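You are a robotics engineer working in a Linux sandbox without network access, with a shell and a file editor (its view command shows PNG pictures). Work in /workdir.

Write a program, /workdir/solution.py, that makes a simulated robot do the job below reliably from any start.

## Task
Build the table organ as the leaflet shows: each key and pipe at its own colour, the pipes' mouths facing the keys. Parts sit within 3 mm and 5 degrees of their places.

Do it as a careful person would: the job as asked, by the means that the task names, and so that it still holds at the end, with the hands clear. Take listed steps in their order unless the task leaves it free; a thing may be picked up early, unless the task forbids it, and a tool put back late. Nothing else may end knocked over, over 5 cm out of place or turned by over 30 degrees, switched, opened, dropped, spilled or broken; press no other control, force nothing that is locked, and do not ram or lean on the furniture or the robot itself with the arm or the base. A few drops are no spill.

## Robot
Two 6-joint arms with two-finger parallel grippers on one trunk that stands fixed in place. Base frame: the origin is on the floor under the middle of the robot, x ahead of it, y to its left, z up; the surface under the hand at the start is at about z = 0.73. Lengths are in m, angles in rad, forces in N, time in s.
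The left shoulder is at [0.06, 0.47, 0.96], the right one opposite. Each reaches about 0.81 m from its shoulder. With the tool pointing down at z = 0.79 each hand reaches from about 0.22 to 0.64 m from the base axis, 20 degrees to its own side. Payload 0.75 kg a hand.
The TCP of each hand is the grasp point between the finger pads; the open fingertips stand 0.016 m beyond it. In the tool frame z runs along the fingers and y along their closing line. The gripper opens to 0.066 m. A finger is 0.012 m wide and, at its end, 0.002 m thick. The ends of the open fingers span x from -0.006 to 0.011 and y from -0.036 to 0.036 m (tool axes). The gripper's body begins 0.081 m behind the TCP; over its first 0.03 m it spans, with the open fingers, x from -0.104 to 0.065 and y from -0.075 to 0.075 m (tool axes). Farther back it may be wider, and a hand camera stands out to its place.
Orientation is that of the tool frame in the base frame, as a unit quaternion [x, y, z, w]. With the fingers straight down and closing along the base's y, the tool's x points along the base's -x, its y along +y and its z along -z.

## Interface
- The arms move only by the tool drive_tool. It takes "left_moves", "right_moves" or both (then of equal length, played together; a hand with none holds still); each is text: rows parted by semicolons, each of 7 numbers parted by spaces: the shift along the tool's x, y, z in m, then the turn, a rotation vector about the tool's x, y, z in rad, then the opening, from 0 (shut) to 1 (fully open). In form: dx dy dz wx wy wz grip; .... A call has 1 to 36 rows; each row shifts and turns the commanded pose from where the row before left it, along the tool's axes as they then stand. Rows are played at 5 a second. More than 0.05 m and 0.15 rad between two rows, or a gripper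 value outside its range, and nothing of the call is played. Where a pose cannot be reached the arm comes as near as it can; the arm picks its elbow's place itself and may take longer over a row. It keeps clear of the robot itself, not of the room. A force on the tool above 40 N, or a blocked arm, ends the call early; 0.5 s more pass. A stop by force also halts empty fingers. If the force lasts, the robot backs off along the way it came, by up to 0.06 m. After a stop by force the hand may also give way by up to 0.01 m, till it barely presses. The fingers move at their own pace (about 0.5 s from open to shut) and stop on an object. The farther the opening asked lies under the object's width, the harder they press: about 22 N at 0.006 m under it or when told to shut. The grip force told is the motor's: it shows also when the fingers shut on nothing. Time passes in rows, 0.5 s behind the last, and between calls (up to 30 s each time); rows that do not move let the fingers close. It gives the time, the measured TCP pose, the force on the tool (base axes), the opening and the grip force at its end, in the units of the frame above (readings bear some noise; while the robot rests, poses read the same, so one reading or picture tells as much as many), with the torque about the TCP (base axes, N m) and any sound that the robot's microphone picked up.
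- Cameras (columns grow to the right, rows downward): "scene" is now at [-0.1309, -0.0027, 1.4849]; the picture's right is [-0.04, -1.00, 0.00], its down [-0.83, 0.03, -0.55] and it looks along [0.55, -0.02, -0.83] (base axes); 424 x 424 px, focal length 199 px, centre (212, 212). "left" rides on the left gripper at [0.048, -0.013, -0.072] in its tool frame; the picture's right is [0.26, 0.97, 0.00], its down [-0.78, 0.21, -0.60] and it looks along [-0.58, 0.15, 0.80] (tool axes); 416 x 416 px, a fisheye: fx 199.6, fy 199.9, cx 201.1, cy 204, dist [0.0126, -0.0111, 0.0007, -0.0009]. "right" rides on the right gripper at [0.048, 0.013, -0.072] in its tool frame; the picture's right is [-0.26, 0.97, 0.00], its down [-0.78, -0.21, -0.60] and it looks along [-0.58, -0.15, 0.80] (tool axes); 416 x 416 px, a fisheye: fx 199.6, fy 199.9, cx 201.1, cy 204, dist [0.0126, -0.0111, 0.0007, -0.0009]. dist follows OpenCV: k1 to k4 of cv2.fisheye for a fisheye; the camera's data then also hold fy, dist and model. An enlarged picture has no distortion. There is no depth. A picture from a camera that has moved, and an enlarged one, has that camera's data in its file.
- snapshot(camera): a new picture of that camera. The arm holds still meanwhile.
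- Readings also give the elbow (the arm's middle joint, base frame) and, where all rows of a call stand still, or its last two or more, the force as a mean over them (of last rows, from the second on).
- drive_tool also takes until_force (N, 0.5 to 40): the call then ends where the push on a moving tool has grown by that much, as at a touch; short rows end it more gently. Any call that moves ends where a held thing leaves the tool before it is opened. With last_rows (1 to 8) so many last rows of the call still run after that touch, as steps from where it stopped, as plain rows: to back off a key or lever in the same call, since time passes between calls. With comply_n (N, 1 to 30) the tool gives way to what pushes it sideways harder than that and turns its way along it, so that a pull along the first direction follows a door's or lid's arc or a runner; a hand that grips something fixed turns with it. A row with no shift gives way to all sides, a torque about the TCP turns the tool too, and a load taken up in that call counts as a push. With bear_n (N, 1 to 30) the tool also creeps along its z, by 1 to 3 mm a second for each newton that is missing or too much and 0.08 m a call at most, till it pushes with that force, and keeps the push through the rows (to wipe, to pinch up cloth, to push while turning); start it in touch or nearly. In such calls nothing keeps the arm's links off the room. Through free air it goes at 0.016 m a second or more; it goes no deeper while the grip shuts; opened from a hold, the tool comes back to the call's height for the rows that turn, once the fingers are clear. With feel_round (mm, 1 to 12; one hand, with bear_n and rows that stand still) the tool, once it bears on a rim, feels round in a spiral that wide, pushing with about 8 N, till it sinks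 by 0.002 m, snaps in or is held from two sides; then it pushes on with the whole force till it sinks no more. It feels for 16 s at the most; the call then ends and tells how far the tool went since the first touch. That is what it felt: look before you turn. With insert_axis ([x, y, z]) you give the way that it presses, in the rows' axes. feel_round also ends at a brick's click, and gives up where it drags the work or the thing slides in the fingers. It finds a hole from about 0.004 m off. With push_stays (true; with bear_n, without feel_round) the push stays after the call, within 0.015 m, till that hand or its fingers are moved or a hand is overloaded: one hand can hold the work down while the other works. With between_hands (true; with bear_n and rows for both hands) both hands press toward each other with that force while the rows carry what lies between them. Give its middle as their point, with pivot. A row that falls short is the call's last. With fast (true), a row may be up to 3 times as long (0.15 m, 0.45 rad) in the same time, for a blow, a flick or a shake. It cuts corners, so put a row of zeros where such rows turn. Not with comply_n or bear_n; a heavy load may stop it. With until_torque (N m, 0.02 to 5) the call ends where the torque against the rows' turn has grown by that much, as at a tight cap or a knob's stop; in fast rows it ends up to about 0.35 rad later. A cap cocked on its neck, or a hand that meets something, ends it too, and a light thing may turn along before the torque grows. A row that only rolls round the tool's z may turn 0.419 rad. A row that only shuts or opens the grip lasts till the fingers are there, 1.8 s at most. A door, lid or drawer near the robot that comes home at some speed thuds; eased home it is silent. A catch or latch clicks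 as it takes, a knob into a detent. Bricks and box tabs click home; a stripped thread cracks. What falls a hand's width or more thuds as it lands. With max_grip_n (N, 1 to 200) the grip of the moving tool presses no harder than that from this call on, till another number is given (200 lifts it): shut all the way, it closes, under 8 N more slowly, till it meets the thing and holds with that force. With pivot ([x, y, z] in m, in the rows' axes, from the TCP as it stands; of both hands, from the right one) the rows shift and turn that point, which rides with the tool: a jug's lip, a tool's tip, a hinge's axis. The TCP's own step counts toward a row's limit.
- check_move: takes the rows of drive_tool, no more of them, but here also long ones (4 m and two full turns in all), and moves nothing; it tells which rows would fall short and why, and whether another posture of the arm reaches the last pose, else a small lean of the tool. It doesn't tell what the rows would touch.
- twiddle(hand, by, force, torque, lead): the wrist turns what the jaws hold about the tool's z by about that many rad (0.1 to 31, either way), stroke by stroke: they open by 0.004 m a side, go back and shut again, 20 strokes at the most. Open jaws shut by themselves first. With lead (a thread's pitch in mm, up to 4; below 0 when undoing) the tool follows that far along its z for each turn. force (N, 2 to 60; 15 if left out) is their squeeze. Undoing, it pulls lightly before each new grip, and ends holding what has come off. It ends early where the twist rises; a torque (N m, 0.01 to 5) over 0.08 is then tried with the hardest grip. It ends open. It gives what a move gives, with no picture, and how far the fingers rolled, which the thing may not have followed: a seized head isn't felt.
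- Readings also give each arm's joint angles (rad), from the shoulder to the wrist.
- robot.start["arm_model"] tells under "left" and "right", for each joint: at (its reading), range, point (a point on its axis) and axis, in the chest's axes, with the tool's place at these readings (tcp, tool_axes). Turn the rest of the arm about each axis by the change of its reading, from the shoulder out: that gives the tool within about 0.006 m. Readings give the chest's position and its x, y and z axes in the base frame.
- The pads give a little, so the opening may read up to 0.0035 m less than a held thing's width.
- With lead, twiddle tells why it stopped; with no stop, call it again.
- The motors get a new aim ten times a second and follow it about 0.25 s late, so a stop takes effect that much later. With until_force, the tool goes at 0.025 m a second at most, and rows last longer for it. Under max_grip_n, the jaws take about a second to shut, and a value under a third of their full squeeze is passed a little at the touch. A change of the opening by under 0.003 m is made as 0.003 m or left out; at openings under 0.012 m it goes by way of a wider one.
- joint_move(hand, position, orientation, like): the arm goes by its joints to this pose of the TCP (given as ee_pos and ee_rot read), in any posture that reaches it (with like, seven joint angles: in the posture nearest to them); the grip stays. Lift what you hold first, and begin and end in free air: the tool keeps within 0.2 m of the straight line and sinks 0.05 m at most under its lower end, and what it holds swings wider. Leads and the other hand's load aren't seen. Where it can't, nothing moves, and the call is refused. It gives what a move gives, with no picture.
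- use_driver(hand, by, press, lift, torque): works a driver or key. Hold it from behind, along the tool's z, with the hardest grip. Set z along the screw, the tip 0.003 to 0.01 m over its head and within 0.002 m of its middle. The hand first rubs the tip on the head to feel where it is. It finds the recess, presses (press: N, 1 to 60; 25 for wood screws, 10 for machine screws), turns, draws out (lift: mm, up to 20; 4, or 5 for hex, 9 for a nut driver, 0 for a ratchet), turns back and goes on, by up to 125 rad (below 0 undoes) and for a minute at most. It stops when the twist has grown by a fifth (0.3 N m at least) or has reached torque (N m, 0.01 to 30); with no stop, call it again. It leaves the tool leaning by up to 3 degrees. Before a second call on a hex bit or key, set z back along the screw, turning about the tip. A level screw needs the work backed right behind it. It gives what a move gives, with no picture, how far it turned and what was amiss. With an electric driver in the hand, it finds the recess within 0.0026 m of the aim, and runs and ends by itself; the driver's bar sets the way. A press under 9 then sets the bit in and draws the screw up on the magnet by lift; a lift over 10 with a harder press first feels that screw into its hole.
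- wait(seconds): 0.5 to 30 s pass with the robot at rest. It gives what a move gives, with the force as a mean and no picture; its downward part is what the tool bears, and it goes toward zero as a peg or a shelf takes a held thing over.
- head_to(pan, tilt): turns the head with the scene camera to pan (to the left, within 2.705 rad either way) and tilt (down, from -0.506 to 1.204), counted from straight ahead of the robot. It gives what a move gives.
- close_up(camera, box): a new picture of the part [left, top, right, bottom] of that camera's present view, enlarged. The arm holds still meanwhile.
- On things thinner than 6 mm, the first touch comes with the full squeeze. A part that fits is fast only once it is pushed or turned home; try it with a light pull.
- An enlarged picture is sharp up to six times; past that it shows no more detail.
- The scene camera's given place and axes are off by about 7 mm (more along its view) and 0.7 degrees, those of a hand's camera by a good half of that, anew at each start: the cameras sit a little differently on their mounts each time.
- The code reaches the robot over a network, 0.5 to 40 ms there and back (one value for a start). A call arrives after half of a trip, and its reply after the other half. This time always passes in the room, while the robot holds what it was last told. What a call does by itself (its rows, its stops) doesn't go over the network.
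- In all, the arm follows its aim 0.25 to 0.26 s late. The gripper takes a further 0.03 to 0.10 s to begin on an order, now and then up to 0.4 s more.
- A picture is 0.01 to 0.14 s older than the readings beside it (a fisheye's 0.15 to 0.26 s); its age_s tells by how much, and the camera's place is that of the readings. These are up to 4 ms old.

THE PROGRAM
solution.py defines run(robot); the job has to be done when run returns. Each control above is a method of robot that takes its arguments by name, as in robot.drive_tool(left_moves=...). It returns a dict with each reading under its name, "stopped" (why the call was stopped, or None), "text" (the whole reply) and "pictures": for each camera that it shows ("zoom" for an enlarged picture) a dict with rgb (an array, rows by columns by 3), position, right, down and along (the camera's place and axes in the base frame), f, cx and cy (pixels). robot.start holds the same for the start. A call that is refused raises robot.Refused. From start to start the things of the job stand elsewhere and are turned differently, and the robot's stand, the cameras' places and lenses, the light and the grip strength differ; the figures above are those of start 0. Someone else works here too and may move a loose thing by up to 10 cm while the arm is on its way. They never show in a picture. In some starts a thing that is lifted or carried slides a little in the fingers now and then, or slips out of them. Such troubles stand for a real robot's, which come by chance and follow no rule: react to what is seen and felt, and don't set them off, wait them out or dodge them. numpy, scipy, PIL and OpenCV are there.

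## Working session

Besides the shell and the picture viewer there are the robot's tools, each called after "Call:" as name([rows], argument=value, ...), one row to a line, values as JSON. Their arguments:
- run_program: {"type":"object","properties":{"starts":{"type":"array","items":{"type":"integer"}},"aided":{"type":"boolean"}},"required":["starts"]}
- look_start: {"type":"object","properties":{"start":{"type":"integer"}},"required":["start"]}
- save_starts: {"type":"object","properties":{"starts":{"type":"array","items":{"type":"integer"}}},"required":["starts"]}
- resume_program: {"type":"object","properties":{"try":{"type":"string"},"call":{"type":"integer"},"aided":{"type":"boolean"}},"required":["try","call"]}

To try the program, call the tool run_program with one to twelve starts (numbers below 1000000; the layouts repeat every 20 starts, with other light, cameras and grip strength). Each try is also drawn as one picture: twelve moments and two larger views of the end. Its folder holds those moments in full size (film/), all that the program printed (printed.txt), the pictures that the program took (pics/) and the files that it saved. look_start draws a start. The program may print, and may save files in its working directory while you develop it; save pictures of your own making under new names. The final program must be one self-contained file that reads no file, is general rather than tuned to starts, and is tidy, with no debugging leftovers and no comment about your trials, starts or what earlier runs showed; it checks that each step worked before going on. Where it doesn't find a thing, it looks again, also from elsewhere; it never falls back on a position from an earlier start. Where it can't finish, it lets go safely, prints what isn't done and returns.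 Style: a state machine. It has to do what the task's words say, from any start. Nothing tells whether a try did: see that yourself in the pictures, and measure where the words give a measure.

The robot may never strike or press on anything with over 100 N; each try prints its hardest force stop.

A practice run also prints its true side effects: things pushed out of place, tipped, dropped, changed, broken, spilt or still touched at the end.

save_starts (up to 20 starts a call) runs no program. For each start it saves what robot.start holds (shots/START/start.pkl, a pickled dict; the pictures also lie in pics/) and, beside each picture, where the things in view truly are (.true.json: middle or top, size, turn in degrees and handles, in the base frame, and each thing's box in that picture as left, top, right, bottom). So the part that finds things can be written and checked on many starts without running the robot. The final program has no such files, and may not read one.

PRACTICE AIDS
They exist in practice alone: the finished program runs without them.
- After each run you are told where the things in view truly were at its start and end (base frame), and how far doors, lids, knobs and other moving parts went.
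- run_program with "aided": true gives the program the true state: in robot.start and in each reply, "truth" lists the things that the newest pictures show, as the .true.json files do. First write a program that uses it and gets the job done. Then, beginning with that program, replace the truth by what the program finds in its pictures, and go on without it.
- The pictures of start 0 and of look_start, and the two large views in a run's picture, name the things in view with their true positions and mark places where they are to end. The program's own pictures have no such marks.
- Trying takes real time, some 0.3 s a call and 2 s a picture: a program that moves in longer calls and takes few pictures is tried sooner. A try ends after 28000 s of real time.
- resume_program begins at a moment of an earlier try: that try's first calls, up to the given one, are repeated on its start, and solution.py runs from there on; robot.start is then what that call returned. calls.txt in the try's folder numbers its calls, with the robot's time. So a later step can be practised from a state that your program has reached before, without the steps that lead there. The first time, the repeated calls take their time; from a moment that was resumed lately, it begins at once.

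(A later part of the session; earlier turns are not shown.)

```bash
cd /workdir && wc -l parts/*.py && cat parts/50_scene.py
```

```text
    13 parts/00_head.py
   173 parts/10_geometry.py
   100 parts/15_build.py
   193 parts/20_parts.py
   199 parts/25_things.py
   272 parts/30_vision.py
   214 parts/40_arm.py
   337 parts/50_scene.py
   448 parts/60_planning.py
   338 parts/70_skills.py
   226 parts/80_job.py
  2513 total
# ---------------------------------------------------------------- what is where

HEAD_TILT = 0.9
DECK = Boxes.of(((-0.3, -0.7, 0.772), (0.176, 0.7, 0.835)))
DECK_SHADOW = 0.235
TABLE_REACH = (0.95, 0.75)
FREE_TABLE = ((0.27, -0.5), (0.72, 0.5))
FIXTURES = Boxes.of(((-1, -2, 0), (2, 2, TABLE)), ((-0.2, -0.07, 0), (-0.06, 0.07, 1.38)), ((-0.22, -0.12, 1.38), (-0.03, 0.12, 1.6)),
                    ((-0.02, 0.39, 0), (0.13, 0.55, 0.96)), ((-0.02, -0.55, 0), (0.13, -0.39, 0.96)))
ANY_PIPE = Boxes.of(((-0.018, -0.018, 0), (0.018, 0.018, PIPE_HEIGHTS[0] * MM)))
ON_TABLE = spread((4, 4, 0.5), (0.3, 0.3, 3))
IN_HAND = spread((1.5, 0.6, 1.5), (0.45, 2.5, 0.45))
SLIPPED = spread((7, 1, 7), (0.7, 12, 0.7))
JUST_SEEN = spread(0.5, 0.1)
HAND_ERROR = spread(2.5, 0.6)
FIT_FLOOR = spread(0.12, 0.05)
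ROUGHLY = spread((8, 8, 0.5), (0.3, 0.3, 8))
ASKEW = spread(7, 10)
LEAST_SHARE = 0.12
WOODS = ("oak", "pine")


class Astray(Trouble):
    """The chest has to be found anew."""


class Gone(Trouble):
    """A hand's camera doesn't show the thing that it reaches for."""


def upright(cov, T):
    """A spread along the base's axes, expressed in the frame of a thing at T."""
    return carried(cov, pose(T[:3, :3]))


def grounded(view, thing, T):
    """If T is nearly a resting pose: that pose, on the camera's ray through the thing. A picture tells little about depth."""
    for rest in thing.rests + thing.falls:
        floor = T @ inv(rest.T)
        if tilt_of(floor) < 4 * DEG and abs(floor[2, 3] - TABLE) < 0.009:
            ray = apply(T, thing.surface.mean(0)) - view.T[:3, 3]
            return levelled(shift(*ray * (TABLE - floor[2, 3]) / ray[2]) @ floor, TABLE) @ rest.T
    return T


def likeliest(view, thing, groups):
    """The two poses of each group that agree best with a picture, the best first."""
    cover = DECK.moved(inv(view.T))
    scored = [sorted(((rough_score(view, thing.shape, inv(view.T) @ T, cover), T) for T in group), key=lambda g: -g[0]) for group in groups]
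    return [T for score, T in sorted((g for group in scored for g in group[:2]), key=lambda g: -g[0]) if score > 0.12]


def guesses(view, rests, level, ignore):
    """For each patch of a thing's paint in the picture, the resting poses that put the thing there."""
    for rest in rests:
        mark = apply(rest.T, rest.mark)
        for pixels in view.blobs(rest.paint, ignore[rest.paint in WOODS], 15 if rest.paint == "oak" else 1):
            points = view.on_level(pixels[::1 + len(pixels) // 600], level + mark[2])[:, :2]
            middle, (sizes, axes) = points.mean(0), np.linalg.eigh(np.cov(points.T))
            if not 0.5 < np.sqrt(12 * sizes[1]) / rest.length < 1.6 or (np.abs(middle) > TABLE_REACH).any():
                continue
            if rest.axis is None:
                toward = view.T[:2, 3] - middle
                yaws = np.arctan2(toward[0], -toward[1]) + np.arange(-60, 61, 15) * DEG
            else:
                axis = rest.T[:3, :3] @ rest.axis
                yaws = np.arctan2(axes[1, 1], axes[0, 1]) - np.arctan2(axis[1], axis[0]) + np.array([0, np.pi])
            slips = [(-back, 0) for back in ((0, 4, 8, 12) if points[:, 0].min() < DECK_SHADOW else (0,))]
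            if rest.paint == "oak":
                yaws, slips = yaws[0] + np.arange(-15, 16, 5) * DEG, list(product(range(-16, 33, 8), range(-20, 21, 10)))
            yield [flat(*middle + np.array(slip) * MM, level, yaw) @ shift(*-mark[:2]) @ rest.T for yaw in yaws for slip in slips]


class Scene:
    """The robot's picture of the table, and the cameras that keep it true."""

    def __init__(self, robot):
        self.robot = robot
        self.arms = [Arm(robot, side) for side in SIDES]
        self.chest, self.stand, self.parts = make_chest(), make_stand(), make_parts()
        self.clutter = Boxes.of(((0.25, -0.7, TABLE), (0.9, 0.7, 0.96)))
        self.table = np.array(FREE_TABLE)
        self.white = {name: white_of(picture["rgb"]) for name, picture in robot.start["pictures"].items()}
        self.head, self.head_error, self.calibrated = None, np.eye(4), False

    def fit_mount(self, arm, pictures):
        """Finds how a hand's camera sits from the fingers' silhouette, which is what is dark in all its pictures."""
        light = np.max([picture["rgb"] for picture in pictures], 0) / self.white[arm.side]
        view, T = View({**pictures[0], "rgb": np.interp(light, (0.42, 1), (0.22, 1))}, 1), inv(CAMERA_MOUNTS[arm.side])
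        fit = locate(view, finger_outline(arm.width), T, carried(spread((2.3, 2.3, 5), 0.25), T), Boxes(), tries=4)
        if fit.share > 0.7:
            arm.mount = inv(fit.T)

    def fit_offsets(self, sights, head_sight=None):
        """Fits the joints' offsets, the head camera's error and the chest's pose to views of the chest."""
        start = levelled(self.chest.T, TABLE + CHEST_HEIGHT * MM)
        prior = np.r_[np.tile((0.014, 0.018, 0.018, 0.035, 0.035, 0.035), 2), 0.005, 0.005, 0.008, [0.007] * 3, 0.03, 0.03, 0.05]

        def misfit(camera, chest, seen, cov):
            return np.linalg.solve(np.linalg.cholesky(cov + FIT_FLOOR), to_twist(inv(camera @ seen) @ chest))

        def residuals(x):
            chest, out = start @ flat(x[18], x[19], 0, x[20]), [x / prior]
            for arm, q, seen, cov in sights:
                camera = tool_at(arm.side, q + x[:12].reshape(2, 6)[self.arms.index(arm)]) @ arm.mount
                out.append(misfit(camera, chest, seen, cov + carried(spread(1.1, 0.3), seen)))
            if head_sight:
                out.append(misfit(head_sight[0] @ from_twist(x[12:18]), chest, *head_sight[1:]))
            return np.concatenate(out)

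        x = np.zeros(21)
        for loss in ("linear", "soft_l1"):
            x = least_squares(residuals, x, x_scale=prior, loss=loss, f_scale=2.5, ftol=1e-4).x
        for arm, offset in zip(self.arms, x[:12].reshape(2, 6)):
            arm.offset = offset
        if head_sight:
            self.head_error, self.calibrated = from_twist(x[12:18]), True
            self.chest.T = start @ flat(x[18], x[19], 0, x[20])

    def other(self, arm):
        return self.arms[arm is self.arms[0]]

    def by_distance(self, point):
        """The arms, the one nearer to a point first."""
        return sorted(self.arms, key=lambda arm: np.linalg.norm(point - shoulder_of(arm.side)))

    def solids(self, *but):
        """The boxes of all known things, both arms and the robot's deck."""
        return sum((t.boxes() for t in [self.chest, self.stand] + self.parts + self.arms if t not in but), DECK)

    def obstacles(self, *but):
        """Also the clutter, and the places where a missing part may be: the stand's open holes, and where it seemed to be."""
        unseen = any(p.kind == "pipe" and p.T is None and not p.handled for p in self.parts)
        hidden = [ANY_PIPE.moved(self.stand.T @ shift(*hole)) for hole in self.open_holes()] if unseen else []
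        hidden += [part.shape.boxes.moved(T) for part in self.parts if part.T is None for T in part.not_at]
        return sum(hidden, FIXTURES + self.clutter + self.solids(*but))

    def open_holes(self):
        """The holes of the stand in which no known pipe is."""
        known = [part.T[:3, 3] for part in self.parts if part.kind == "pipe" and part.T is not None]
        holes = STAND_HOLES if self.stand.T is not None else []
        return [hole for hole in holes if all(np.linalg.norm(apply(self.stand.T, hole) - foot) > 0.025 for foot in known)]

    def put(self, thing, T):
        """Records a pose. What is seated on the chest goes with it."""
        thing.T = T
        for part in self.riders(thing):
            part.T = None if T is None else T @ part.seat

    def hand_view(self, arm):
        arm.settle()
        view = View(self.robot.snapshot(camera=arm.side)["pictures"][arm.side], self.white[arm.side])
        view.T, view.cov = arm.T @ arm.mount, HAND_ERROR
        return view

    def aim_head(self):
        self.robot.head_to(pan=0.0, tilt=HEAD_TILT)
        self.robot.wait(seconds=0.5)
        self.head = View(self.robot.snapshot(camera="scene")["pictures"]["scene"], self.white["scene"])

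    def head_picture(self, box):
        for arm in self.arms:
            arm.settle()
        return self.robot.close_up(camera="scene", box=[int(v) for v in box])["pictures"]["zoom"]

    def from_head(self, picture):
        view = View(picture, self.white["scene"])
        view.T, view.cov = view.read @ self.head_error, spread(1.5, 0.15) if self.calibrated else view.cov
        return view

    def head_view(self, points):
        """An enlarged picture of the head camera that shows the points."""
        uv = self.head.project(apply(inv(self.head.read @ self.head_error), points))
        size = int(np.clip(np.ptp(uv, axis=0).max() + 10, 70, 300))
        corner = np.clip((uv.min(0) + uv.max(0) - size) / 2, 0, self.head.image.shape[0] - size).astype(int)
        return self.from_head(self.head_picture([*corner, *corner + size]))

    def sight_chest(self, *more):
        """A view of the head camera that shows the chest and some more points, and the chest's fit in it."""
        view = self.head_view(np.vstack([apply(self.chest.T, self.chest.surface), *more]))
        fit = self.measure(view, self.chest, ON_TABLE)
        if not fit or apart(fit.T, self.chest.T)[0] > 0.02:
            raise Astray("the chest isn't where it was")
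        return view, fit

    def overview(self):
        """The whole table in three enlarged pictures side by side."""
        size = min(int(0.64 * self.head.focal[0]), self.head.image.shape[1] // 3)
        left, top = np.round(self.head.centre - (1.5 * size, 0.48 * size))
        tiles = [self.head_picture([left + k * size, top, left + (k + 1) * size, top + size]) for k in range(3)]
        return self.from_head({**tiles[0], "rgb": np.hstack([tile["rgb"] for tile in tiles])})

    def riders(self, thing):
        return [part for part in self.parts if part.seat is not None and thing is self.chest]

    def shape_of(self, thing):
        """The chest is seen with what is seated on it, and the pipe rack adds to its edges."""
        shape = thing.shape
        for part in self.riders(thing):
            shape = shape.joined(part.shape, part.seat, part.name == "pipe rack")
        return shape

    def cover(self, view, thing):
        """What else may hide a thing from a camera, in that camera's frame."""
        cover = self.solids(thing, *self.riders(thing)).moved(inv(view.T))
        return cover.only(cover.distances(np.zeros(3)) > 0.014)

    def measure(self, view, thing, cov, T=None, least=0.5, in_hand=False):
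        """Fits a thing that is expected at T (else where it was last seen). The fit's pose is in the base frame."""
        seen_at = inv(view.T) @ (thing.T if T is None else T)
        cov = cov if in_hand else cov + carried(view.cov, seen_at)
        shape, cover = self.shape_of(thing), self.cover(view, thing)
        fit = locate(view, shape, seen_at, cov, cover)
        if thing.long and view.from_afar and not in_hand and fit.share < 0.92:
            fit = slid(view, shape, fit, cov, cover)
        fit.T = view.T @ fit.T
        return fit if fit.share >= least and fit.found >= 20 else None

    def identify(self, view, thing, cov, in_hand=False):
        """Looks for the front of an unsure thing, and takes it to be turned as the best supported twin. Gives the turn."""
        fits = [(fit, turn) for turn in (thing.twins if thing.unsure else ())
                if (fit := self.measure(view, thing, carried(cov, turn), thing.T @ turn, in_hand=in_hand))]
        if not fits:
            return np.eye(4)
        fit, fitted = max(fits, key=lambda pair: pair[0].score)
        seen_at, cover = inv(view.T) @ fit.T @ inv(fitted), self.cover(view, thing)
        support = thing.support + [thing.front.support(view, seen_at @ turn, cover) for turn in thing.twins]
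        order = np.argsort(-support, kind="stable")
        turn = thing.twins[order[0]]
        thing.T, thing.support, thing.twins = thing.T @ turn, support[order], [inv(turn) @ thing.twins[k] for k in order]
        for arm in self.arms:
            if arm.part is thing:
                arm.grasp = inv(turn) @ arm.grasp
        return turn

    def showing(self, view, thing):
        """How many points of a thing's outline a camera should see."""
        line = Outline(view, self.shape_of(thing), inv(view.T) @ thing.T, self.cover(view, thing))
        return (line.inner != line.outer).sum()

    def in_sight(self, view, thing):
        return self.showing(view, thing) > 35

    def in_holes(self, view, thing):
        """For each hole of the stand over which a pipe's band or lip shows, the poses of that pipe in it."""
        rest = thing.rests[0]
        for hole in self.open_holes() if rest.axis is None else ():
            poses = (flat(*apply(self.stand.T, hole), yaw) for yaw in np.arange(0, 360, 15) * DEG)
            yield [T for T in poses if (view.T[:3, 3] - T[:3, 3]) @ T[:3, 1] < 0.05
                   and any(view.shows(rest.paint, apply(T, mark), 0.012) for mark in (rest.mark, np.r_[rest.mark[:2], LIP_HEIGHT]))]

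    def credible(self, thing, fit, askew):
        """Whether a fit rests on edges of all directions, isn't ruled out and, if askew, has something to lean on."""
        points = apply(fit.T, thing.surface)
        return (fit.least_share > LEAST_SHARE
                and all(np.abs(thing.extent(fit.T) - thing.extent(T)).max() > 0.008 for T in thing.not_at)
                and (not askew or DECK.clearance(points) > -0.004 and self.solids(thing, *self.arms).clearance(points) < 0.01))

    def find(self, view, thing, fallen=False):
        """Searches a whole picture for a thing as it is laid out on the table, or else as it may have fallen."""
        robot = view.behind(DECK.grown(0.008) + self.arms[0].boxes() + self.arms[1].boxes())
        ignore = robot, robot | view.behind(sum((p.boxes() for p in self.parts if p.kind != "key"), Boxes()).grown(0.002))
        ways = [(self.in_holes(view, thing), ROUGHLY), (guesses(view, thing.rests, TABLE, ignore), ROUGHLY)]
        if fallen and thing.falls:
            ways += [(guesses(view, thing.falls, TABLE, ignore), ROUGHLY + spread(1, 2))]
            ways += [([[self.chest.T @ home for home in thing.homes]] if self.chest.T is not None else [], ASKEW)]
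            ways += [(guesses(view, thing.rests + thing.falls, TABLE + level * MM, ignore), ASKEW) for level in (10, 40, CHEST_HEIGHT + 8)]
        best = None
        for groups, cov in ways:
            for T in likeliest(view, thing, groups)[:4]:
                fit = self.measure(view, thing, upright(cov, T), T)
                if fit and (best is None or fit.share > best.share + 0.03) and self.credible(thing, fit, cov is ASKEW):
                    best = fit
                if best and best.share > (0.88 if fallen else 0.75):
                    return best
        return best

    def loose(self):
        """The things that stand by themselves, in the order in which they hide each other."""
        parts = [p for p in self.parts if p.seat is None and all(arm.part is not p for arm in self.arms)]
        return [self.chest] + sorted(parts, key=lambda p: p.kind == "pipe" and p.surface[:, 2].max()) + [self.stand]

    def missing(self):
        return [thing for thing in self.loose() if thing.T is None]

    def check(self, view):
        """Forgets the poses of loose things that the view shows to be gone."""
        for thing in self.loose():
            if thing.T is not None and self.in_sight(view, thing):
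                fit = self.measure(view, thing, upright(ON_TABLE, thing.T))
                self.put(thing, grounded(view, thing, fit.T) if fit else None)

    def search(self, view):
        """Looks for the things whose poses aren't known: twice, as one that is found helps to find the next."""
        for thing in self.missing():
            fit = self.find(view, thing)
            if fit and fit.share > 0.75:
                self.discover(view, thing, fit)
        for thing in self.missing():
            fit = self.find(view, thing, fallen=thing.handled)
            if fit:
                self.discover(view, thing, fit)

    def discover(self, view, thing, fit):
        self.put(thing, grounded(view, thing, fit.T))
        if thing.handled:
            thing.support = np.zeros(len(thing.twins))
            self.identify(view, thing, spread(1.5, 1))

    def rule_out(self, view, thing):
        """Forgets a pose at which a thing can't be taken, and searches a picture for another."""
        thing.not_at.append(thing.T)
        thing.T = None
        self.search(view)

    def mark_table(self, view):
        """Draws the bounds of the free table in to short of its edges, where a picture turns darker all along a line."""
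        xs, ys, steps = np.linspace(0.3, 0.6, 31), np.linspace(-0.5, 0.5, 51), np.arange(0, 0.25, 0.005)
        for end, axis, across, along in ((0, 0, 0.42 - steps, ys), (0, 1, -0.5 - steps, xs), (1, 1, 0.5 + steps, xs)):
            points = np.array([[(*np.roll((a, b), axis), TABLE) for b in along] for a in across])
            light = view.sample(view.tones[..., 2], view.project(apply(inv(view.T), points)))
            darker = np.percentile(light[:-4] - light[4:], 40, axis=1) > 0.08
            self.table[end, axis] = across[max(0, np.r_[darker, True].argmax() - 2)]

    def mark_clutter(self, view):
        """Whatever else shows at the back of the table (the leaflet, say) counts as a tall obstacle."""
        light = view.tones[..., 2]
        marked = (cv2.morphologyEx(light, cv2.MORPH_BLACKHAT, np.ones((7, 7))) > 0.13) | (np.abs(view.tones[..., 0]) > 0.25)
        marked &= ~view.behind(self.solids().grown(0.012))
        feet = view.on_level(np.argwhere(marked)[:, ::-1], TABLE)
        feet = feet[(feet[:, 0] > 0.5) & (feet[:, 0] < 0.85) & (np.abs(feet[:, 1]) < 0.6)]
        self.clutter = Boxes()
        for y in np.arange(-0.6, 0.6, 0.03):
            xs = np.sort(feet[(feet[:, 1] >= y) & (feet[:, 1] < y + 0.03), 0])
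            if len(xs) > 12:
                self.clutter += Boxes.of(*[((xs[4] + back, y, TABLE), (xs[4] + 0.15, y + 0.03, TABLE + top))
                                           for back, top in ((0, 0.08), (0.015, 0.16), (0.03, 0.26))])
```

```bash
cd /workdir && cat parts/80_job.py
```

```text
# ---------------------------------------------------------------- the job

MOST_SETBACKS = 8
MOST_PULLS = 4
MOST_STATES = 1000


class Job:
    """The state machine. Each state does one step and returns the next state, or None at the end."""

    def __init__(self, robot):
        self.robot, self.worker = robot, Worker(robot)
        self.scene, self.planner = self.worker.scene, self.worker.planner
        self.part = self.placer = None
        self.lane, self.sought, self.inspected, self.pulls = Boxes(), set(), 0, 0
        self.setbacks = {part: 0 for part in self.scene.parts + [None]}

    @property
    def arm(self):
        """The arm that holds a part, or None."""
        return next((arm for arm in self.scene.arms if arm.part), None)

    def run(self):
        state = self.begin
        for _ in range(MOST_STATES):
            try:
                state = state()
            except (Trouble, self.robot.Refused, ValueError) as trouble:
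                self.count(trouble)
                state = self.regain if isinstance(trouble, Astray) else self.recover
            if state is None or self.setbacks[None] >= MOST_SETBACKS:
                break
        self.leave()

    def count(self, trouble):
        """Books a setback on the part at hand, or on the whole job once that part has been given up."""
        print(f"Setback: {trouble}.")
        if self.setbacks[self.part] > MOST_SETBACKS:
            self.part = None
        self.setbacks[self.part] += 1
        self.worker.shun()

    def open(self, thing):
        """Whether a thing hasn't been given up."""
        return self.setbacks.get(thing, 0) < MOST_SETBACKS

    def begin(self):
        self.scene.aim_head()
        return self.survey

    def survey(self):
        """Finds everything with the head's camera, the hands out of its way."""
        scene = self.scene
        for arm in scene.arms:
            self.worker.park(arm)
        view = scene.overview()
        scene.check(view)
        scene.search(view)
        if scene.chest.T is None:
            self.worker.look_around()
        if scene.chest.T is None:
            raise Trouble("the chest isn't to be seen")
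        scene.mark_clutter(view)
        if not scene.calibrated:
            return self.calibrate
        if self.arm:
            return self.carry
        return self.look_around if any(thing is self.part or thing not in self.sought for thing in scene.missing()) else self.arrange

    def calibrate(self):
        self.worker.calibrate()
        self.scene.mark_table(self.scene.overview())
        for thing in self.scene.loose()[1:]:
            thing.T = None
        return self.survey

    def look_around(self):
        self.sought = set(self.scene.missing())
        self.worker.look_around()
        return self.arrange

    def arrange(self):
        """Pulls the chest nearer if a place on it is out of reach, after laying aside what is in its way."""
        chest, self.lane = self.scene.chest, Boxes()
        slots_free = not any(part.kind == "bridge" for part in self.scene.riders(chest))
        pull = slots_free and self.pulls < MOST_PULLS and self.planner.pull()
        if not pull or self.setbacks[None] > MOST_SETBACKS / 2:
            return self.choose
        self.part = None
        self.lane = sum((chest.shape.boxes.moved(between(pull[0].T, pull[1].T, t)) for t in (0.3, 0.6, 1.0)), Boxes())
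        for blocker in self.planner.lying_in(self.lane):
            return self.clear_away(blocker)
        self.pulls += 1
        self.worker.pull_chest(*pull)
        return self.survey

    def clear_away(self, blocker):
        self.worker.pick(self.planner.aside_hold(blocker, self.lane), blocker)
        return self.lay_aside

    def choose(self):
        """Takes up the next part in the leaflet's order. Each finished step of the leaflet is inspected first."""
        parts, self.worker.trying = self.scene.parts, None
        upheld = all(part.seat is not None or self.open(part) for part in parts if part.name == "pipe rack")
        todo = [part for part in parts if part.seat is None and self.open(part) and (upheld or part.kind != "pipe")]
        self.part, step = (todo[0], todo[0].step) if todo else (None, parts[-1].step + 1)
        if step > self.inspected:
            return self.inspect
        self.inspected = step
        pipes = [part for part in todo if part.step == step and part.kind == "pipe"]
        if pipes and all(pipe.T is not None for pipe in pipes):
            self.part = next((pipe for pipe in pipes if pipe.handled), None) or self.planner.first_pipe(pipes)
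        if self.part and self.part.T is None:
            self.part.not_at.clear()
            self.part.handled |= self.setbacks[self.part] > 1
            raise Trouble(f"the {self.part.name} isn't to be seen")
        return self.part and self.fetch

    def fetch(self):
        """Picks the part up, or what is in its way. A pipe that merely leans in its holes is set upright instead."""
        scene, part = self.scene, self.part
        known, view = len(scene.missing()), scene.overview()
        scene.check(view)
        if len(scene.missing()) > known:
            return self.survey
        if part.unsure:
            self.worker.examine(part)
        leans = leaning(part, inv(scene.chest.T) @ part.T)
        if leans and self.setbacks[part] < MOST_SETBACKS - 2:
            for hold in self.planner.touches(part):
                self.placer = hold.arm
                self.worker.straighten(hold, part)
                return self.verify
        picks = self.planner.picks(part)
        if not picks:
            self.lane = part.boxes().grown(0.04)
            for blocker in self.planner.lying_in(self.lane, part):
                if self.planner.picks(part, blocker):
                    return self.clear_away(blocker)
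            if not leans:
                scene.rule_out(view, part)
            raise Trouble(f"no hand can reach the {part.name}")
        self.worker.pick(self.planner.first_hold(part, picks), part)
        return self.carry

    def carry(self):
        """Sets the held part in its place, or passes it to the hand that can."""
        arm = self.arm
        if arm.part is not self.part or not self.open(self.part) or arm.planned.leans:
            return self.lay_aside
        plan = self.planner.next_holds(arm)
        if not plan:
            self.count(f"the {self.part.name} can't be taken to its place as it is held")
            return self.lay_aside
        if len(plan) == 2:
            self.worker.hand_over(*plan)
            return self.carry
        self.placer = arm
        self.worker.place(plan[0])
        return self.verify

    def verify(self):
        """Checks that the part that was let go sits in its place."""
        scene, worker, part = self.scene, self.worker, self.part
        _, D = worker.find_on_chest(scene.hand_view(self.placer), part)
        if part.unsure or not in_place(part, D):
            worker.park(self.placer)
            D = worker.confirm(part, *worker.find_on_chest(scene.head_view(apply(scene.chest.T, ORGAN)), part))
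        self.record(part, D)
        return self.choose

    def record(self, part, D):
        part.T = None if D is None else self.scene.chest.T @ D
        part.seat = D if in_place(part, D) else None
        if part.seat is None:
            raise Trouble(f"the {part.name} doesn't sit right")

    def recover(self):
        """After a setback: goes on with what is still in a hand, else looks at the table anew."""
        self.regain()
        return self.carry if self.arm else self.survey

    def regain(self):
        """Takes the hands clear, and looks at the table anew."""
        for arm in sorted(self.scene.arms, key=lambda a: a.part is not None):
            arm.settle()
            if arm.part and arm.width < EMPTY_GRIP:
                arm.part.T = arm.part = None
            arm.unlock()
            self.worker.withdraw(arm)
        return self.survey

    def lay_aside(self):
        """Puts down a part that is in the way, is held askew or won't go into its place."""
        self.worker.set_down(self.arm, self.lane)
        return self.survey

    def inspect(self):
        """Looks the organ over with the hands clear. A part that has come out of its place is taken up again."""
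        scene, worker = self.scene, self.worker
        for arm in scene.arms:
            worker.park(arm)
        view = scene.head_view(apply(scene.chest.T, ORGAN))
        seated = [part for part in scene.parts if part.seat is not None]
        free = [part for part in seated if self.open(part) and not any(other.locks(part) for other in seated)]
        for self.part, sighting in [(part, worker.find_on_chest(view, part)) for part in free if scene.in_sight(view, part)]:
            if not in_place(self.part, sighting[1]):
                self.record(self.part, worker.confirm(self.part, *sighting))
        self.inspected += 1
        return self.choose

    def leave(self):
        """Frees the hands as gently as may be, takes them clear and tells what isn't done."""
        for arm in self.scene.arms:
            try:
                if arm.part:
                    self.worker.let_down(arm)
                self.worker.park(arm)
            except (Trouble, self.robot.Refused) as trouble:
                print(f"Setback: {trouble}.")
        undone = [part.name for part in self.scene.parts if part.seat is None]
        print("Not in place: " + ", ".join(undone) + "." if undone else "The organ is built.")


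def run(robot):
    Job(robot).run()
```

```bash
cd /workdir && cat parts/70_skills.py
```

```text
# ---------------------------------------------------------------- skills

CALIBRATION_VIEWS = 4
ALIGNED = {"key": 0.8 * MM, "bridge": 0.6 * MM, "pipe": 0.9 * MM}
MOST_STEPS = 10
EMPTY_GRIP = 0.006
CAUGHT = {"key": 0.004, "bridge": 0.004, "pipe": 0.008}
FEELS = {"key": 0, "bridge": 2, "pipe": 0}
SEATED = {"key": spread((0.6, 0.6, 0.3), (0.2, 0.3, 1.2)), "bridge": spread((0.5, 0.5, 0.3), (0.2, 0.05, 0.15)),
          "pipe": spread(0.4, (0.7, 0.7, 4))}
STUCK = {"key": spread((3, 3, 6), (8, 3, 6)), "bridge": spread((3, 3, 6), (0.2, 1.5, 1)), "pipe": spread((2, 2, 12), (2, 2, 15))}
MOST_OFF, MOST_TURNED = 2.5 * MM, 4 * DEG
CLEAR_VIEW = 60


def in_place(part, D):
    """Whether a part at D in the chest's frame is in its place. D is None for a part that wasn't seen."""
    if D is None:
        return False
    home, points = part.home_near(D), np.vstack([part.feet, part.surface.mean(0)])
    return np.linalg.norm(apply(D, points) - apply(home, points), axis=1).max() < MOST_OFF and apart(home, D)[1] < MOST_TURNED


def leaning(part, D):
    """Whether a part at D in the chest's frame is a pipe that stands in its holes, if not quite as it should."""
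    distance, angle = apart(part.homes[0], D)
    return part.kind == "pipe" and distance < CAUGHT["pipe"] and angle < 8 * DEG


class Worker:
    """What the robot can do, each step checked by its cameras and readings."""

    def __init__(self, robot):
        self.robot = robot
        self.scene = Scene(robot)
        self.planner = Planner(self.scene)
        self.trying = None

    def shun(self):
        """Makes the grasp that was being tried less attractive, so that in time another one is chosen."""
        if self.trying:
            self.trying.cost += 2.5
        self.trying = None

    def travel(self, arm, goal):
        arm.follow(self.planner.route(arm, goal))

    def park(self, arm):
        goal = posture_for(arm.side, [pose(DOWN, np.array(PARKING) * (1, -SIDES[arm.side], 1))])[1][0]
        if np.abs(arm.q - goal).max() > 0.15:
            self.travel(arm, goal)

    def calibrate(self):
        """Finds the hand cameras' mounts, the joints' offsets and the head camera's error from views of the chest."""
        scene, chest, sights = self.scene, self.scene.chest, []
        _, before = scene.sight_chest()
        for arm in scene.arms:
            pictures = [self.robot.start["pictures"][arm.side]]
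            for q in self.planner.calibration_postures(arm):
                if sum(sight[0] is arm for sight in sights) == CALIBRATION_VIEWS:
                    break
                self.travel(arm, q)
                view = scene.hand_view(arm)
                view.cov = spread(9, 2.8)
                pictures.append(view.picture)
                fit = scene.measure(view, chest, ON_TABLE, least=0.65)
                if fit:
                    sights.append((arm, arm.read, inv(view.T) @ fit.T, fit.cov))
                    scene.fit_offsets(sights)
            scene.fit_mount(arm, pictures)
            self.park(arm)
        view, fit = scene.sight_chest()
        if apart(before.T, fit.T)[0] > 0.004 or any(sum(s[0] is arm for s in sights) < 2 for arm in scene.arms):
            raise Trouble("the chest has moved or wasn't seen well enough")
        scene.fit_offsets(sights, (view.read, inv(view.T) @ fit.T, fit.cov))

    def look_at(self, target, tilt, distance, swings=(0, -45, 45, -90, 90)):
        """A picture of a point from a hand's camera, or None if neither gets there."""
        for swing, arm in product(swings, self.scene.by_distance(target)):
            q = self.planner.viewpoint(arm, target, tilt, distance, swing=swing)
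            if q is not None:
                self.park(self.scene.other(arm))
                self.travel(arm, q)
                return self.scene.hand_view(arm)
        return None

    def look_around(self):
        """Searches with the hands' cameras for what the head's hasn't found: the stand from several sides, then the table."""
        scene = self.scene
        looks = [(np.array([x, y, TABLE]), 15, 0.25) for y in (-0.4, -0.13, 0.13, 0.4) for x in (0.33, 0.56)]
        if scene.stand.T is not None and any(p.T is None and p.kind == "pipe" for p in scene.parts):
            looks = [(apply(scene.stand.T, 0.12 * Z), 30, 0.22, [swing]) for swing in (0, -50, 50)] + looks
        for look in looks:
            view = scene.missing() and self.look_at(*look)
            if view:
                scene.search(view)

    def close_on(self, hold, part, cov, least=0.5):
        """From the stand-off, steers the fingers round a thing by sight and grips it. Gives the tool's pose on it."""
        arm, scene, grasp = hold.arm, self.scene, hold.grasp.T
        way = None
        for distance in (0.016, 0.0, 0.0, 0.0):
            view = scene.hand_view(arm)
            grasp = inv(scene.identify(view, part, cov)) @ grasp
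            fit = scene.measure(view, part, cov, least=least)
            if not fit:
                raise Gone(f"the {part.name} isn't where it was")
            scene.put(part, fit.T)
            goal = part.T @ grasp
            off = inv(arm.T) @ goal
            if way is not None and np.abs(apply(off, FINGERTIP) - FINGERTIP).max() < 1.6 * MM:
                break
            if np.abs(off[:2, 3]).max() > 0.03 or apart(arm.T, goal)[1] > 15 * DEG:
                raise Trouble(f"the {part.name} has moved")
            way = arm.way_between(backed(goal, distance), goal) if way is None else way
            part.handled = True
            arm.approach(backed(goal, distance), goal[:3, 2], way)
        before = inv(part.T) @ arm.T
        arm.grip(0)
        if not -4 * MM < arm.width - hold.grasp.width < 3.5 * MM:
            arm.grip(hold.grasp.width + hold.gap)
            raise Trouble(f"the fingers missed the {part.name}")
        return before

    def take(self, hold, part, cov, least=0.5):
        hold.arm.grasp = self.close_on(hold, part, cov, least)
        hold.arm.part, hold.arm.planned = part, hold.grasp
        part.not_at.clear()

    def check_hold(self, arm, view=None):
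        """Measures how the part sits in the hand."""
        scene, part, view = self.scene, arm.part, view or self.scene.hand_view(arm)
        if arm.width < EMPTY_GRIP:
            raise Trouble(f"the {part.name} has left the hand")
        arm.grasp = part.squared(arm.grasp)
        part.T, best = arm.T @ inv(arm.grasp), None
        scene.identify(view, part, carried(IN_HAND, inv(arm.grasp)), in_hand=True)
        for cov in (IN_HAND, SLIPPED):
            fit = scene.measure(view, part, carried(cov, inv(arm.grasp)), least=0.36, in_hand=True)
            best = fit if fit and (not best or fit.score > 1.15 * best.score) else best
            if best and best.share > 0.85:
                break
        if not best:
            raise Trouble(f"the {part.name} isn't in the hand as it should be")
        part.T, arm.grasp = best.T, inv(best.T) @ arm.T
        return best

    def reach_for(self, hold):
        arm, self.trying = hold.arm, hold.grasp
        self.park(self.scene.other(arm))
        self.travel(arm, hold.qs[1])
        arm.grip(hold.grasp.width + hold.gap)

    def pick(self, hold, part):
        arm = hold.arm
        self.reach_for(hold)
        try:
            self.take(hold, part, upright(ON_TABLE, part.T))
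        except Gone:
            self.scene.rule_out(self.scene.hand_view(arm), part)
            raise
        arm.glide(raised(arm.T, lift_for(part)), pace=0.007)
        if part.long:
            self.check_ends(arm)
        self.check_hold(arm)

    def check_ends(self, arm):
        """Where along its length a long part is held. Only the head's camera sees both its ends."""
        part = arm.part
        view = self.scene.head_view(apply(part.T, 1.6 * part.feet))
        fit = self.scene.measure(view, part, HAND_ERROR)
        along = (inv(part.T) @ fit.T)[0, 3] if fit else 0
        if abs(along) > 0.012:
            arm.grasp = shift(-along) @ arm.grasp

    def let_go(self, hold):
        arm = hold.arm
        arm.part = None
        arm.grip(arm.width + hold.gap)
        arm.glide(backed(arm.T, hold.stand_off), pace=0.01)

    def pull_chest(self, start, end):
        """Slides the chest over the table."""
        arm, chest = start.arm, self.scene.chest
        self.reach_for(start)
        grasp = self.close_on(start, chest, ON_TABLE)
        arm.glide(end.T @ inv(start.T) @ arm.T, pace=0.004)
        self.scene.put(chest, levelled(arm.T @ inv(grasp), TABLE + CHEST_HEIGHT * MM))
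        self.let_go(end)

    def hand_over(self, giving, taking):
        giver, taker, part, self.trying = giving.arm, taking.arm, giving.arm.part, taking.grasp
        self.travel(giver, giving.qs[0])
        self.check_hold(giver)
        if apart(part.T, giving.T)[1] > 45 * DEG:
            raise Trouble(f"the {part.name} is held the wrong way round")
        taker.grip(taking.grasp.width + taking.gap)
        self.travel(taker, taker.solve(backed(part.T @ taking.grasp.T, taking.stand_off), taking.qs[1]))
        self.take(taking, part, spread(3, 2))
        self.let_go(giving)
        self.check_hold(taker)
        self.park(giver)

    def sight_over_chest(self, arm):
        """The held part's pose in the chest's frame, from the hand's camera and the head's."""
        scene, part, chest = self.scene, arm.part, self.scene.chest
        above, far = scene.sight_chest(apply(part.T, part.surface))
        scene.put(chest, levelled(far.T, TABLE + CHEST_HEIGHT * MM))
        scene.identify(above, part, HAND_ERROR)
        view = scene.hand_view(arm)
        held, near = self.check_hold(arm, view), scene.measure(view, chest, JUST_SEEN)
        D = inv(near.T if near else chest.T) @ held.T
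        cov = held.cov + FIT_FLOOR + (carried(near.cov, D) if near else carried(HAND_ERROR, inv(view.T) @ held.T))
        unseen = np.linalg.inv(held.info + np.linalg.inv(carried(SLIPPED, inv(arm.grasp))))
        second = scene.measure(above, part, 2 * cov + unseen + spread(0.7, 0.2), far.T @ D, in_hand=True)
        if second and second.surprise < 30:
            info = widened(second.info, carried(far.cov, D) + FIT_FLOOR)
            xi = np.linalg.solve(np.linalg.inv(cov) + info, info @ to_twist(inv(far.T @ D) @ second.T))
            D, part.T = D @ from_twist(xi), part.T @ from_twist(held.cov @ np.linalg.solve(cov, xi))
            arm.grasp = inv(part.T) @ arm.T
        return D

    def place(self, hold):
        """Lines the held part up over its place, sets it in and lets go."""
        arm, part, chest, self.trying = hold.arm, hold.arm.part, self.scene.chest, hold.arm.planned
        home = inv(chest.T) @ hold.T

        def tool_for(D, height):
            return part.T @ inv(D) @ raised(home, height) @ arm.grasp

        self.park(self.scene.other(arm))
        self.travel(arm, hold.qs[2])
        way = arm.way_between(raised(hold.T @ arm.grasp, part.depth + 0.005), hold.T @ arm.grasp)
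        for step in range(MOST_STEPS):
            D = self.sight_over_chest(arm)
            if apart(home, D)[1] > 25 * DEG:
                raise Trouble(f"the {part.name} is held the wrong way round")
            miss = apply(D, part.feet) - apply(home, part.feet)
            aligned = np.abs(miss[:, :2]).max() < ALIGNED[part.kind] * (1 + step / MOST_STEPS)
            if step and aligned and miss[:, 2].max() < part.depth + 0.008:
                break
            arm.approach(tool_for(D, part.depth + (0.005 if step else 0.009)), -Z, way)
        else:
            raise Trouble(f"the {part.name} can't be lined up")
        arm.glide(tool_for(D, -0.002), pace=0.003, way=way)
        for feels_left in range(FEELS[part.kind], -1, -1):
            D = self.sight_over_chest(arm)
            if (apply(D, part.feet) - apply(home, part.feet))[:, 2].max() < CAUGHT[part.kind]:
                break
            if not feels_left:
                raise Trouble(f"the {part.name} doesn't go in")
            arm.feel_in()
        self.let_go(hold)
        part.T = chest.T @ D

    def straighten(self, hold, pipe):
        """Grips a pipe that leans in its holes, sets it upright and lets go."""
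        arm = hold.arm
        self.reach_for(hold)
        self.take(hold, pipe, ON_TABLE, least=0.33)
        for moves_left in range(3, -1, -1):
            D = self.sight_over_chest(arm)
            if not leaning(pipe, D):
                raise Trouble(f"the {pipe.name} has to be set in anew")
            if not moves_left or in_place(pipe, D) and tilt_of(D) < 0.5 * DEG:
                break
            arm.glide(pipe.T @ inv(D) @ raised(pipe.homes[0], -0.001) @ arm.grasp, pace=0.002)
        self.let_go(hold)
        pipe.T = self.scene.chest.T @ D

    def set_down(self, arm, keep_clear):
        """Puts the held part on a free spot of the table."""
        part = arm.part
        self.park(self.scene.other(arm))
        hold = self.planner.resting_place(arm, keep_clear)
        self.travel(arm, hold.qs[2])
        arm.step(hold.qs[2])
        arm.glide(raised(hold.T, -0.002) @ arm.grasp, pace=0.005)
        self.let_go(hold)
        part.T = hold.T

    def let_down(self, arm):
        """Lowers the held part onto whatever is under it and lets go."""
        obstacles, points, drop = self.scene.obstacles(arm, arm.part), arm.points(), 0.0
        while obstacles.clearance(apply(raised(arm.T, -drop), points)) > 0.003 and arm.nearby(raised(arm.T, -drop - 0.003), arm.q):
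            drop += 0.003
        arm.glide(raised(arm.T, -drop), pace=0.005)
        arm.part = None
        self.withdraw(arm)

    def withdraw(self, arm):
        """Takes a hand clear of whatever it is near: straight up with a load, else straight back."""
        if self.scene.obstacles(arm, arm.part).clearance(apply(arm.T, arm.points())) > 0.025:
            return
        if not arm.part:
            arm.grip(max(arm.opening, arm.width + RELEASE_GAPS[-1]))
        goals = [raised(arm.T, share * (arm.part.depth + 0.012)) if arm.part else backed(arm.T, share * 0.04) for share in (1, 0.6, 0.3)]
        for goal in [goal for goal in goals if arm.nearby(goal, arm.q)][:1]:
            arm.glide(goal, pace=0.005)

    def near_view(self, part):
        """A picture of a part's front from a hand's camera."""
        for arm in self.scene.arms:
            self.park(arm)
        lookout = self.planner.lookout(part)
        if not lookout:
            raise Trouble(f"no hand's camera gets to the {part.name}")
        self.travel(*lookout)
        return self.scene.hand_view(lookout[0])

    def examine(self, part):
        """Looks at an unsure part from near by, for as long as that tells more about which way round it lies."""
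        for _ in part.twins:
            before = part.support
            self.scene.identify(self.near_view(part), part, upright(ON_TABLE, part.T))
            if not part.unsure or np.array_equal(before, part.support):
                break

    def find_on_chest(self, view, part):
        """How clearly a view shows a part in its place or stuck near it, and its pose in the chest's frame or None."""
        scene = self.scene
        base = scene.measure(view, scene.chest, ON_TABLE)
        if not base:
            return 0, None
        scene.identify(view, part, ON_TABLE)
        home = part.home_near(inv(scene.chest.T) @ part.T)
        if apart(scene.chest.T @ home, part.T)[1] > 45 * DEG:
            return np.inf, inv(scene.chest.T) @ part.T
        seated, stuck = (scene.measure(view, part, cov[part.kind] + carried(base.cov, home), base.T @ home, 0.6, in_hand=True)
                         for cov in (SEATED, STUCK))
        fit = seated if seated and (not stuck or stuck.score < 1.25 * seated.score) else stuck
        return (fit.score, inv(base.T) @ fit.T) if fit else (0, None)

    def confirm(self, part, clarity, D):
        """A part's pose on the chest as the head's camera found it or, where that leaves doubt, as a clearer view does."""
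        if part.unsure or clarity < CLEAR_VIEW and not in_place(part, D):
            clarity, D = max((clarity, D), self.find_on_chest(self.near_view(part), part), key=lambda sighting: sighting[0])
        return D
```

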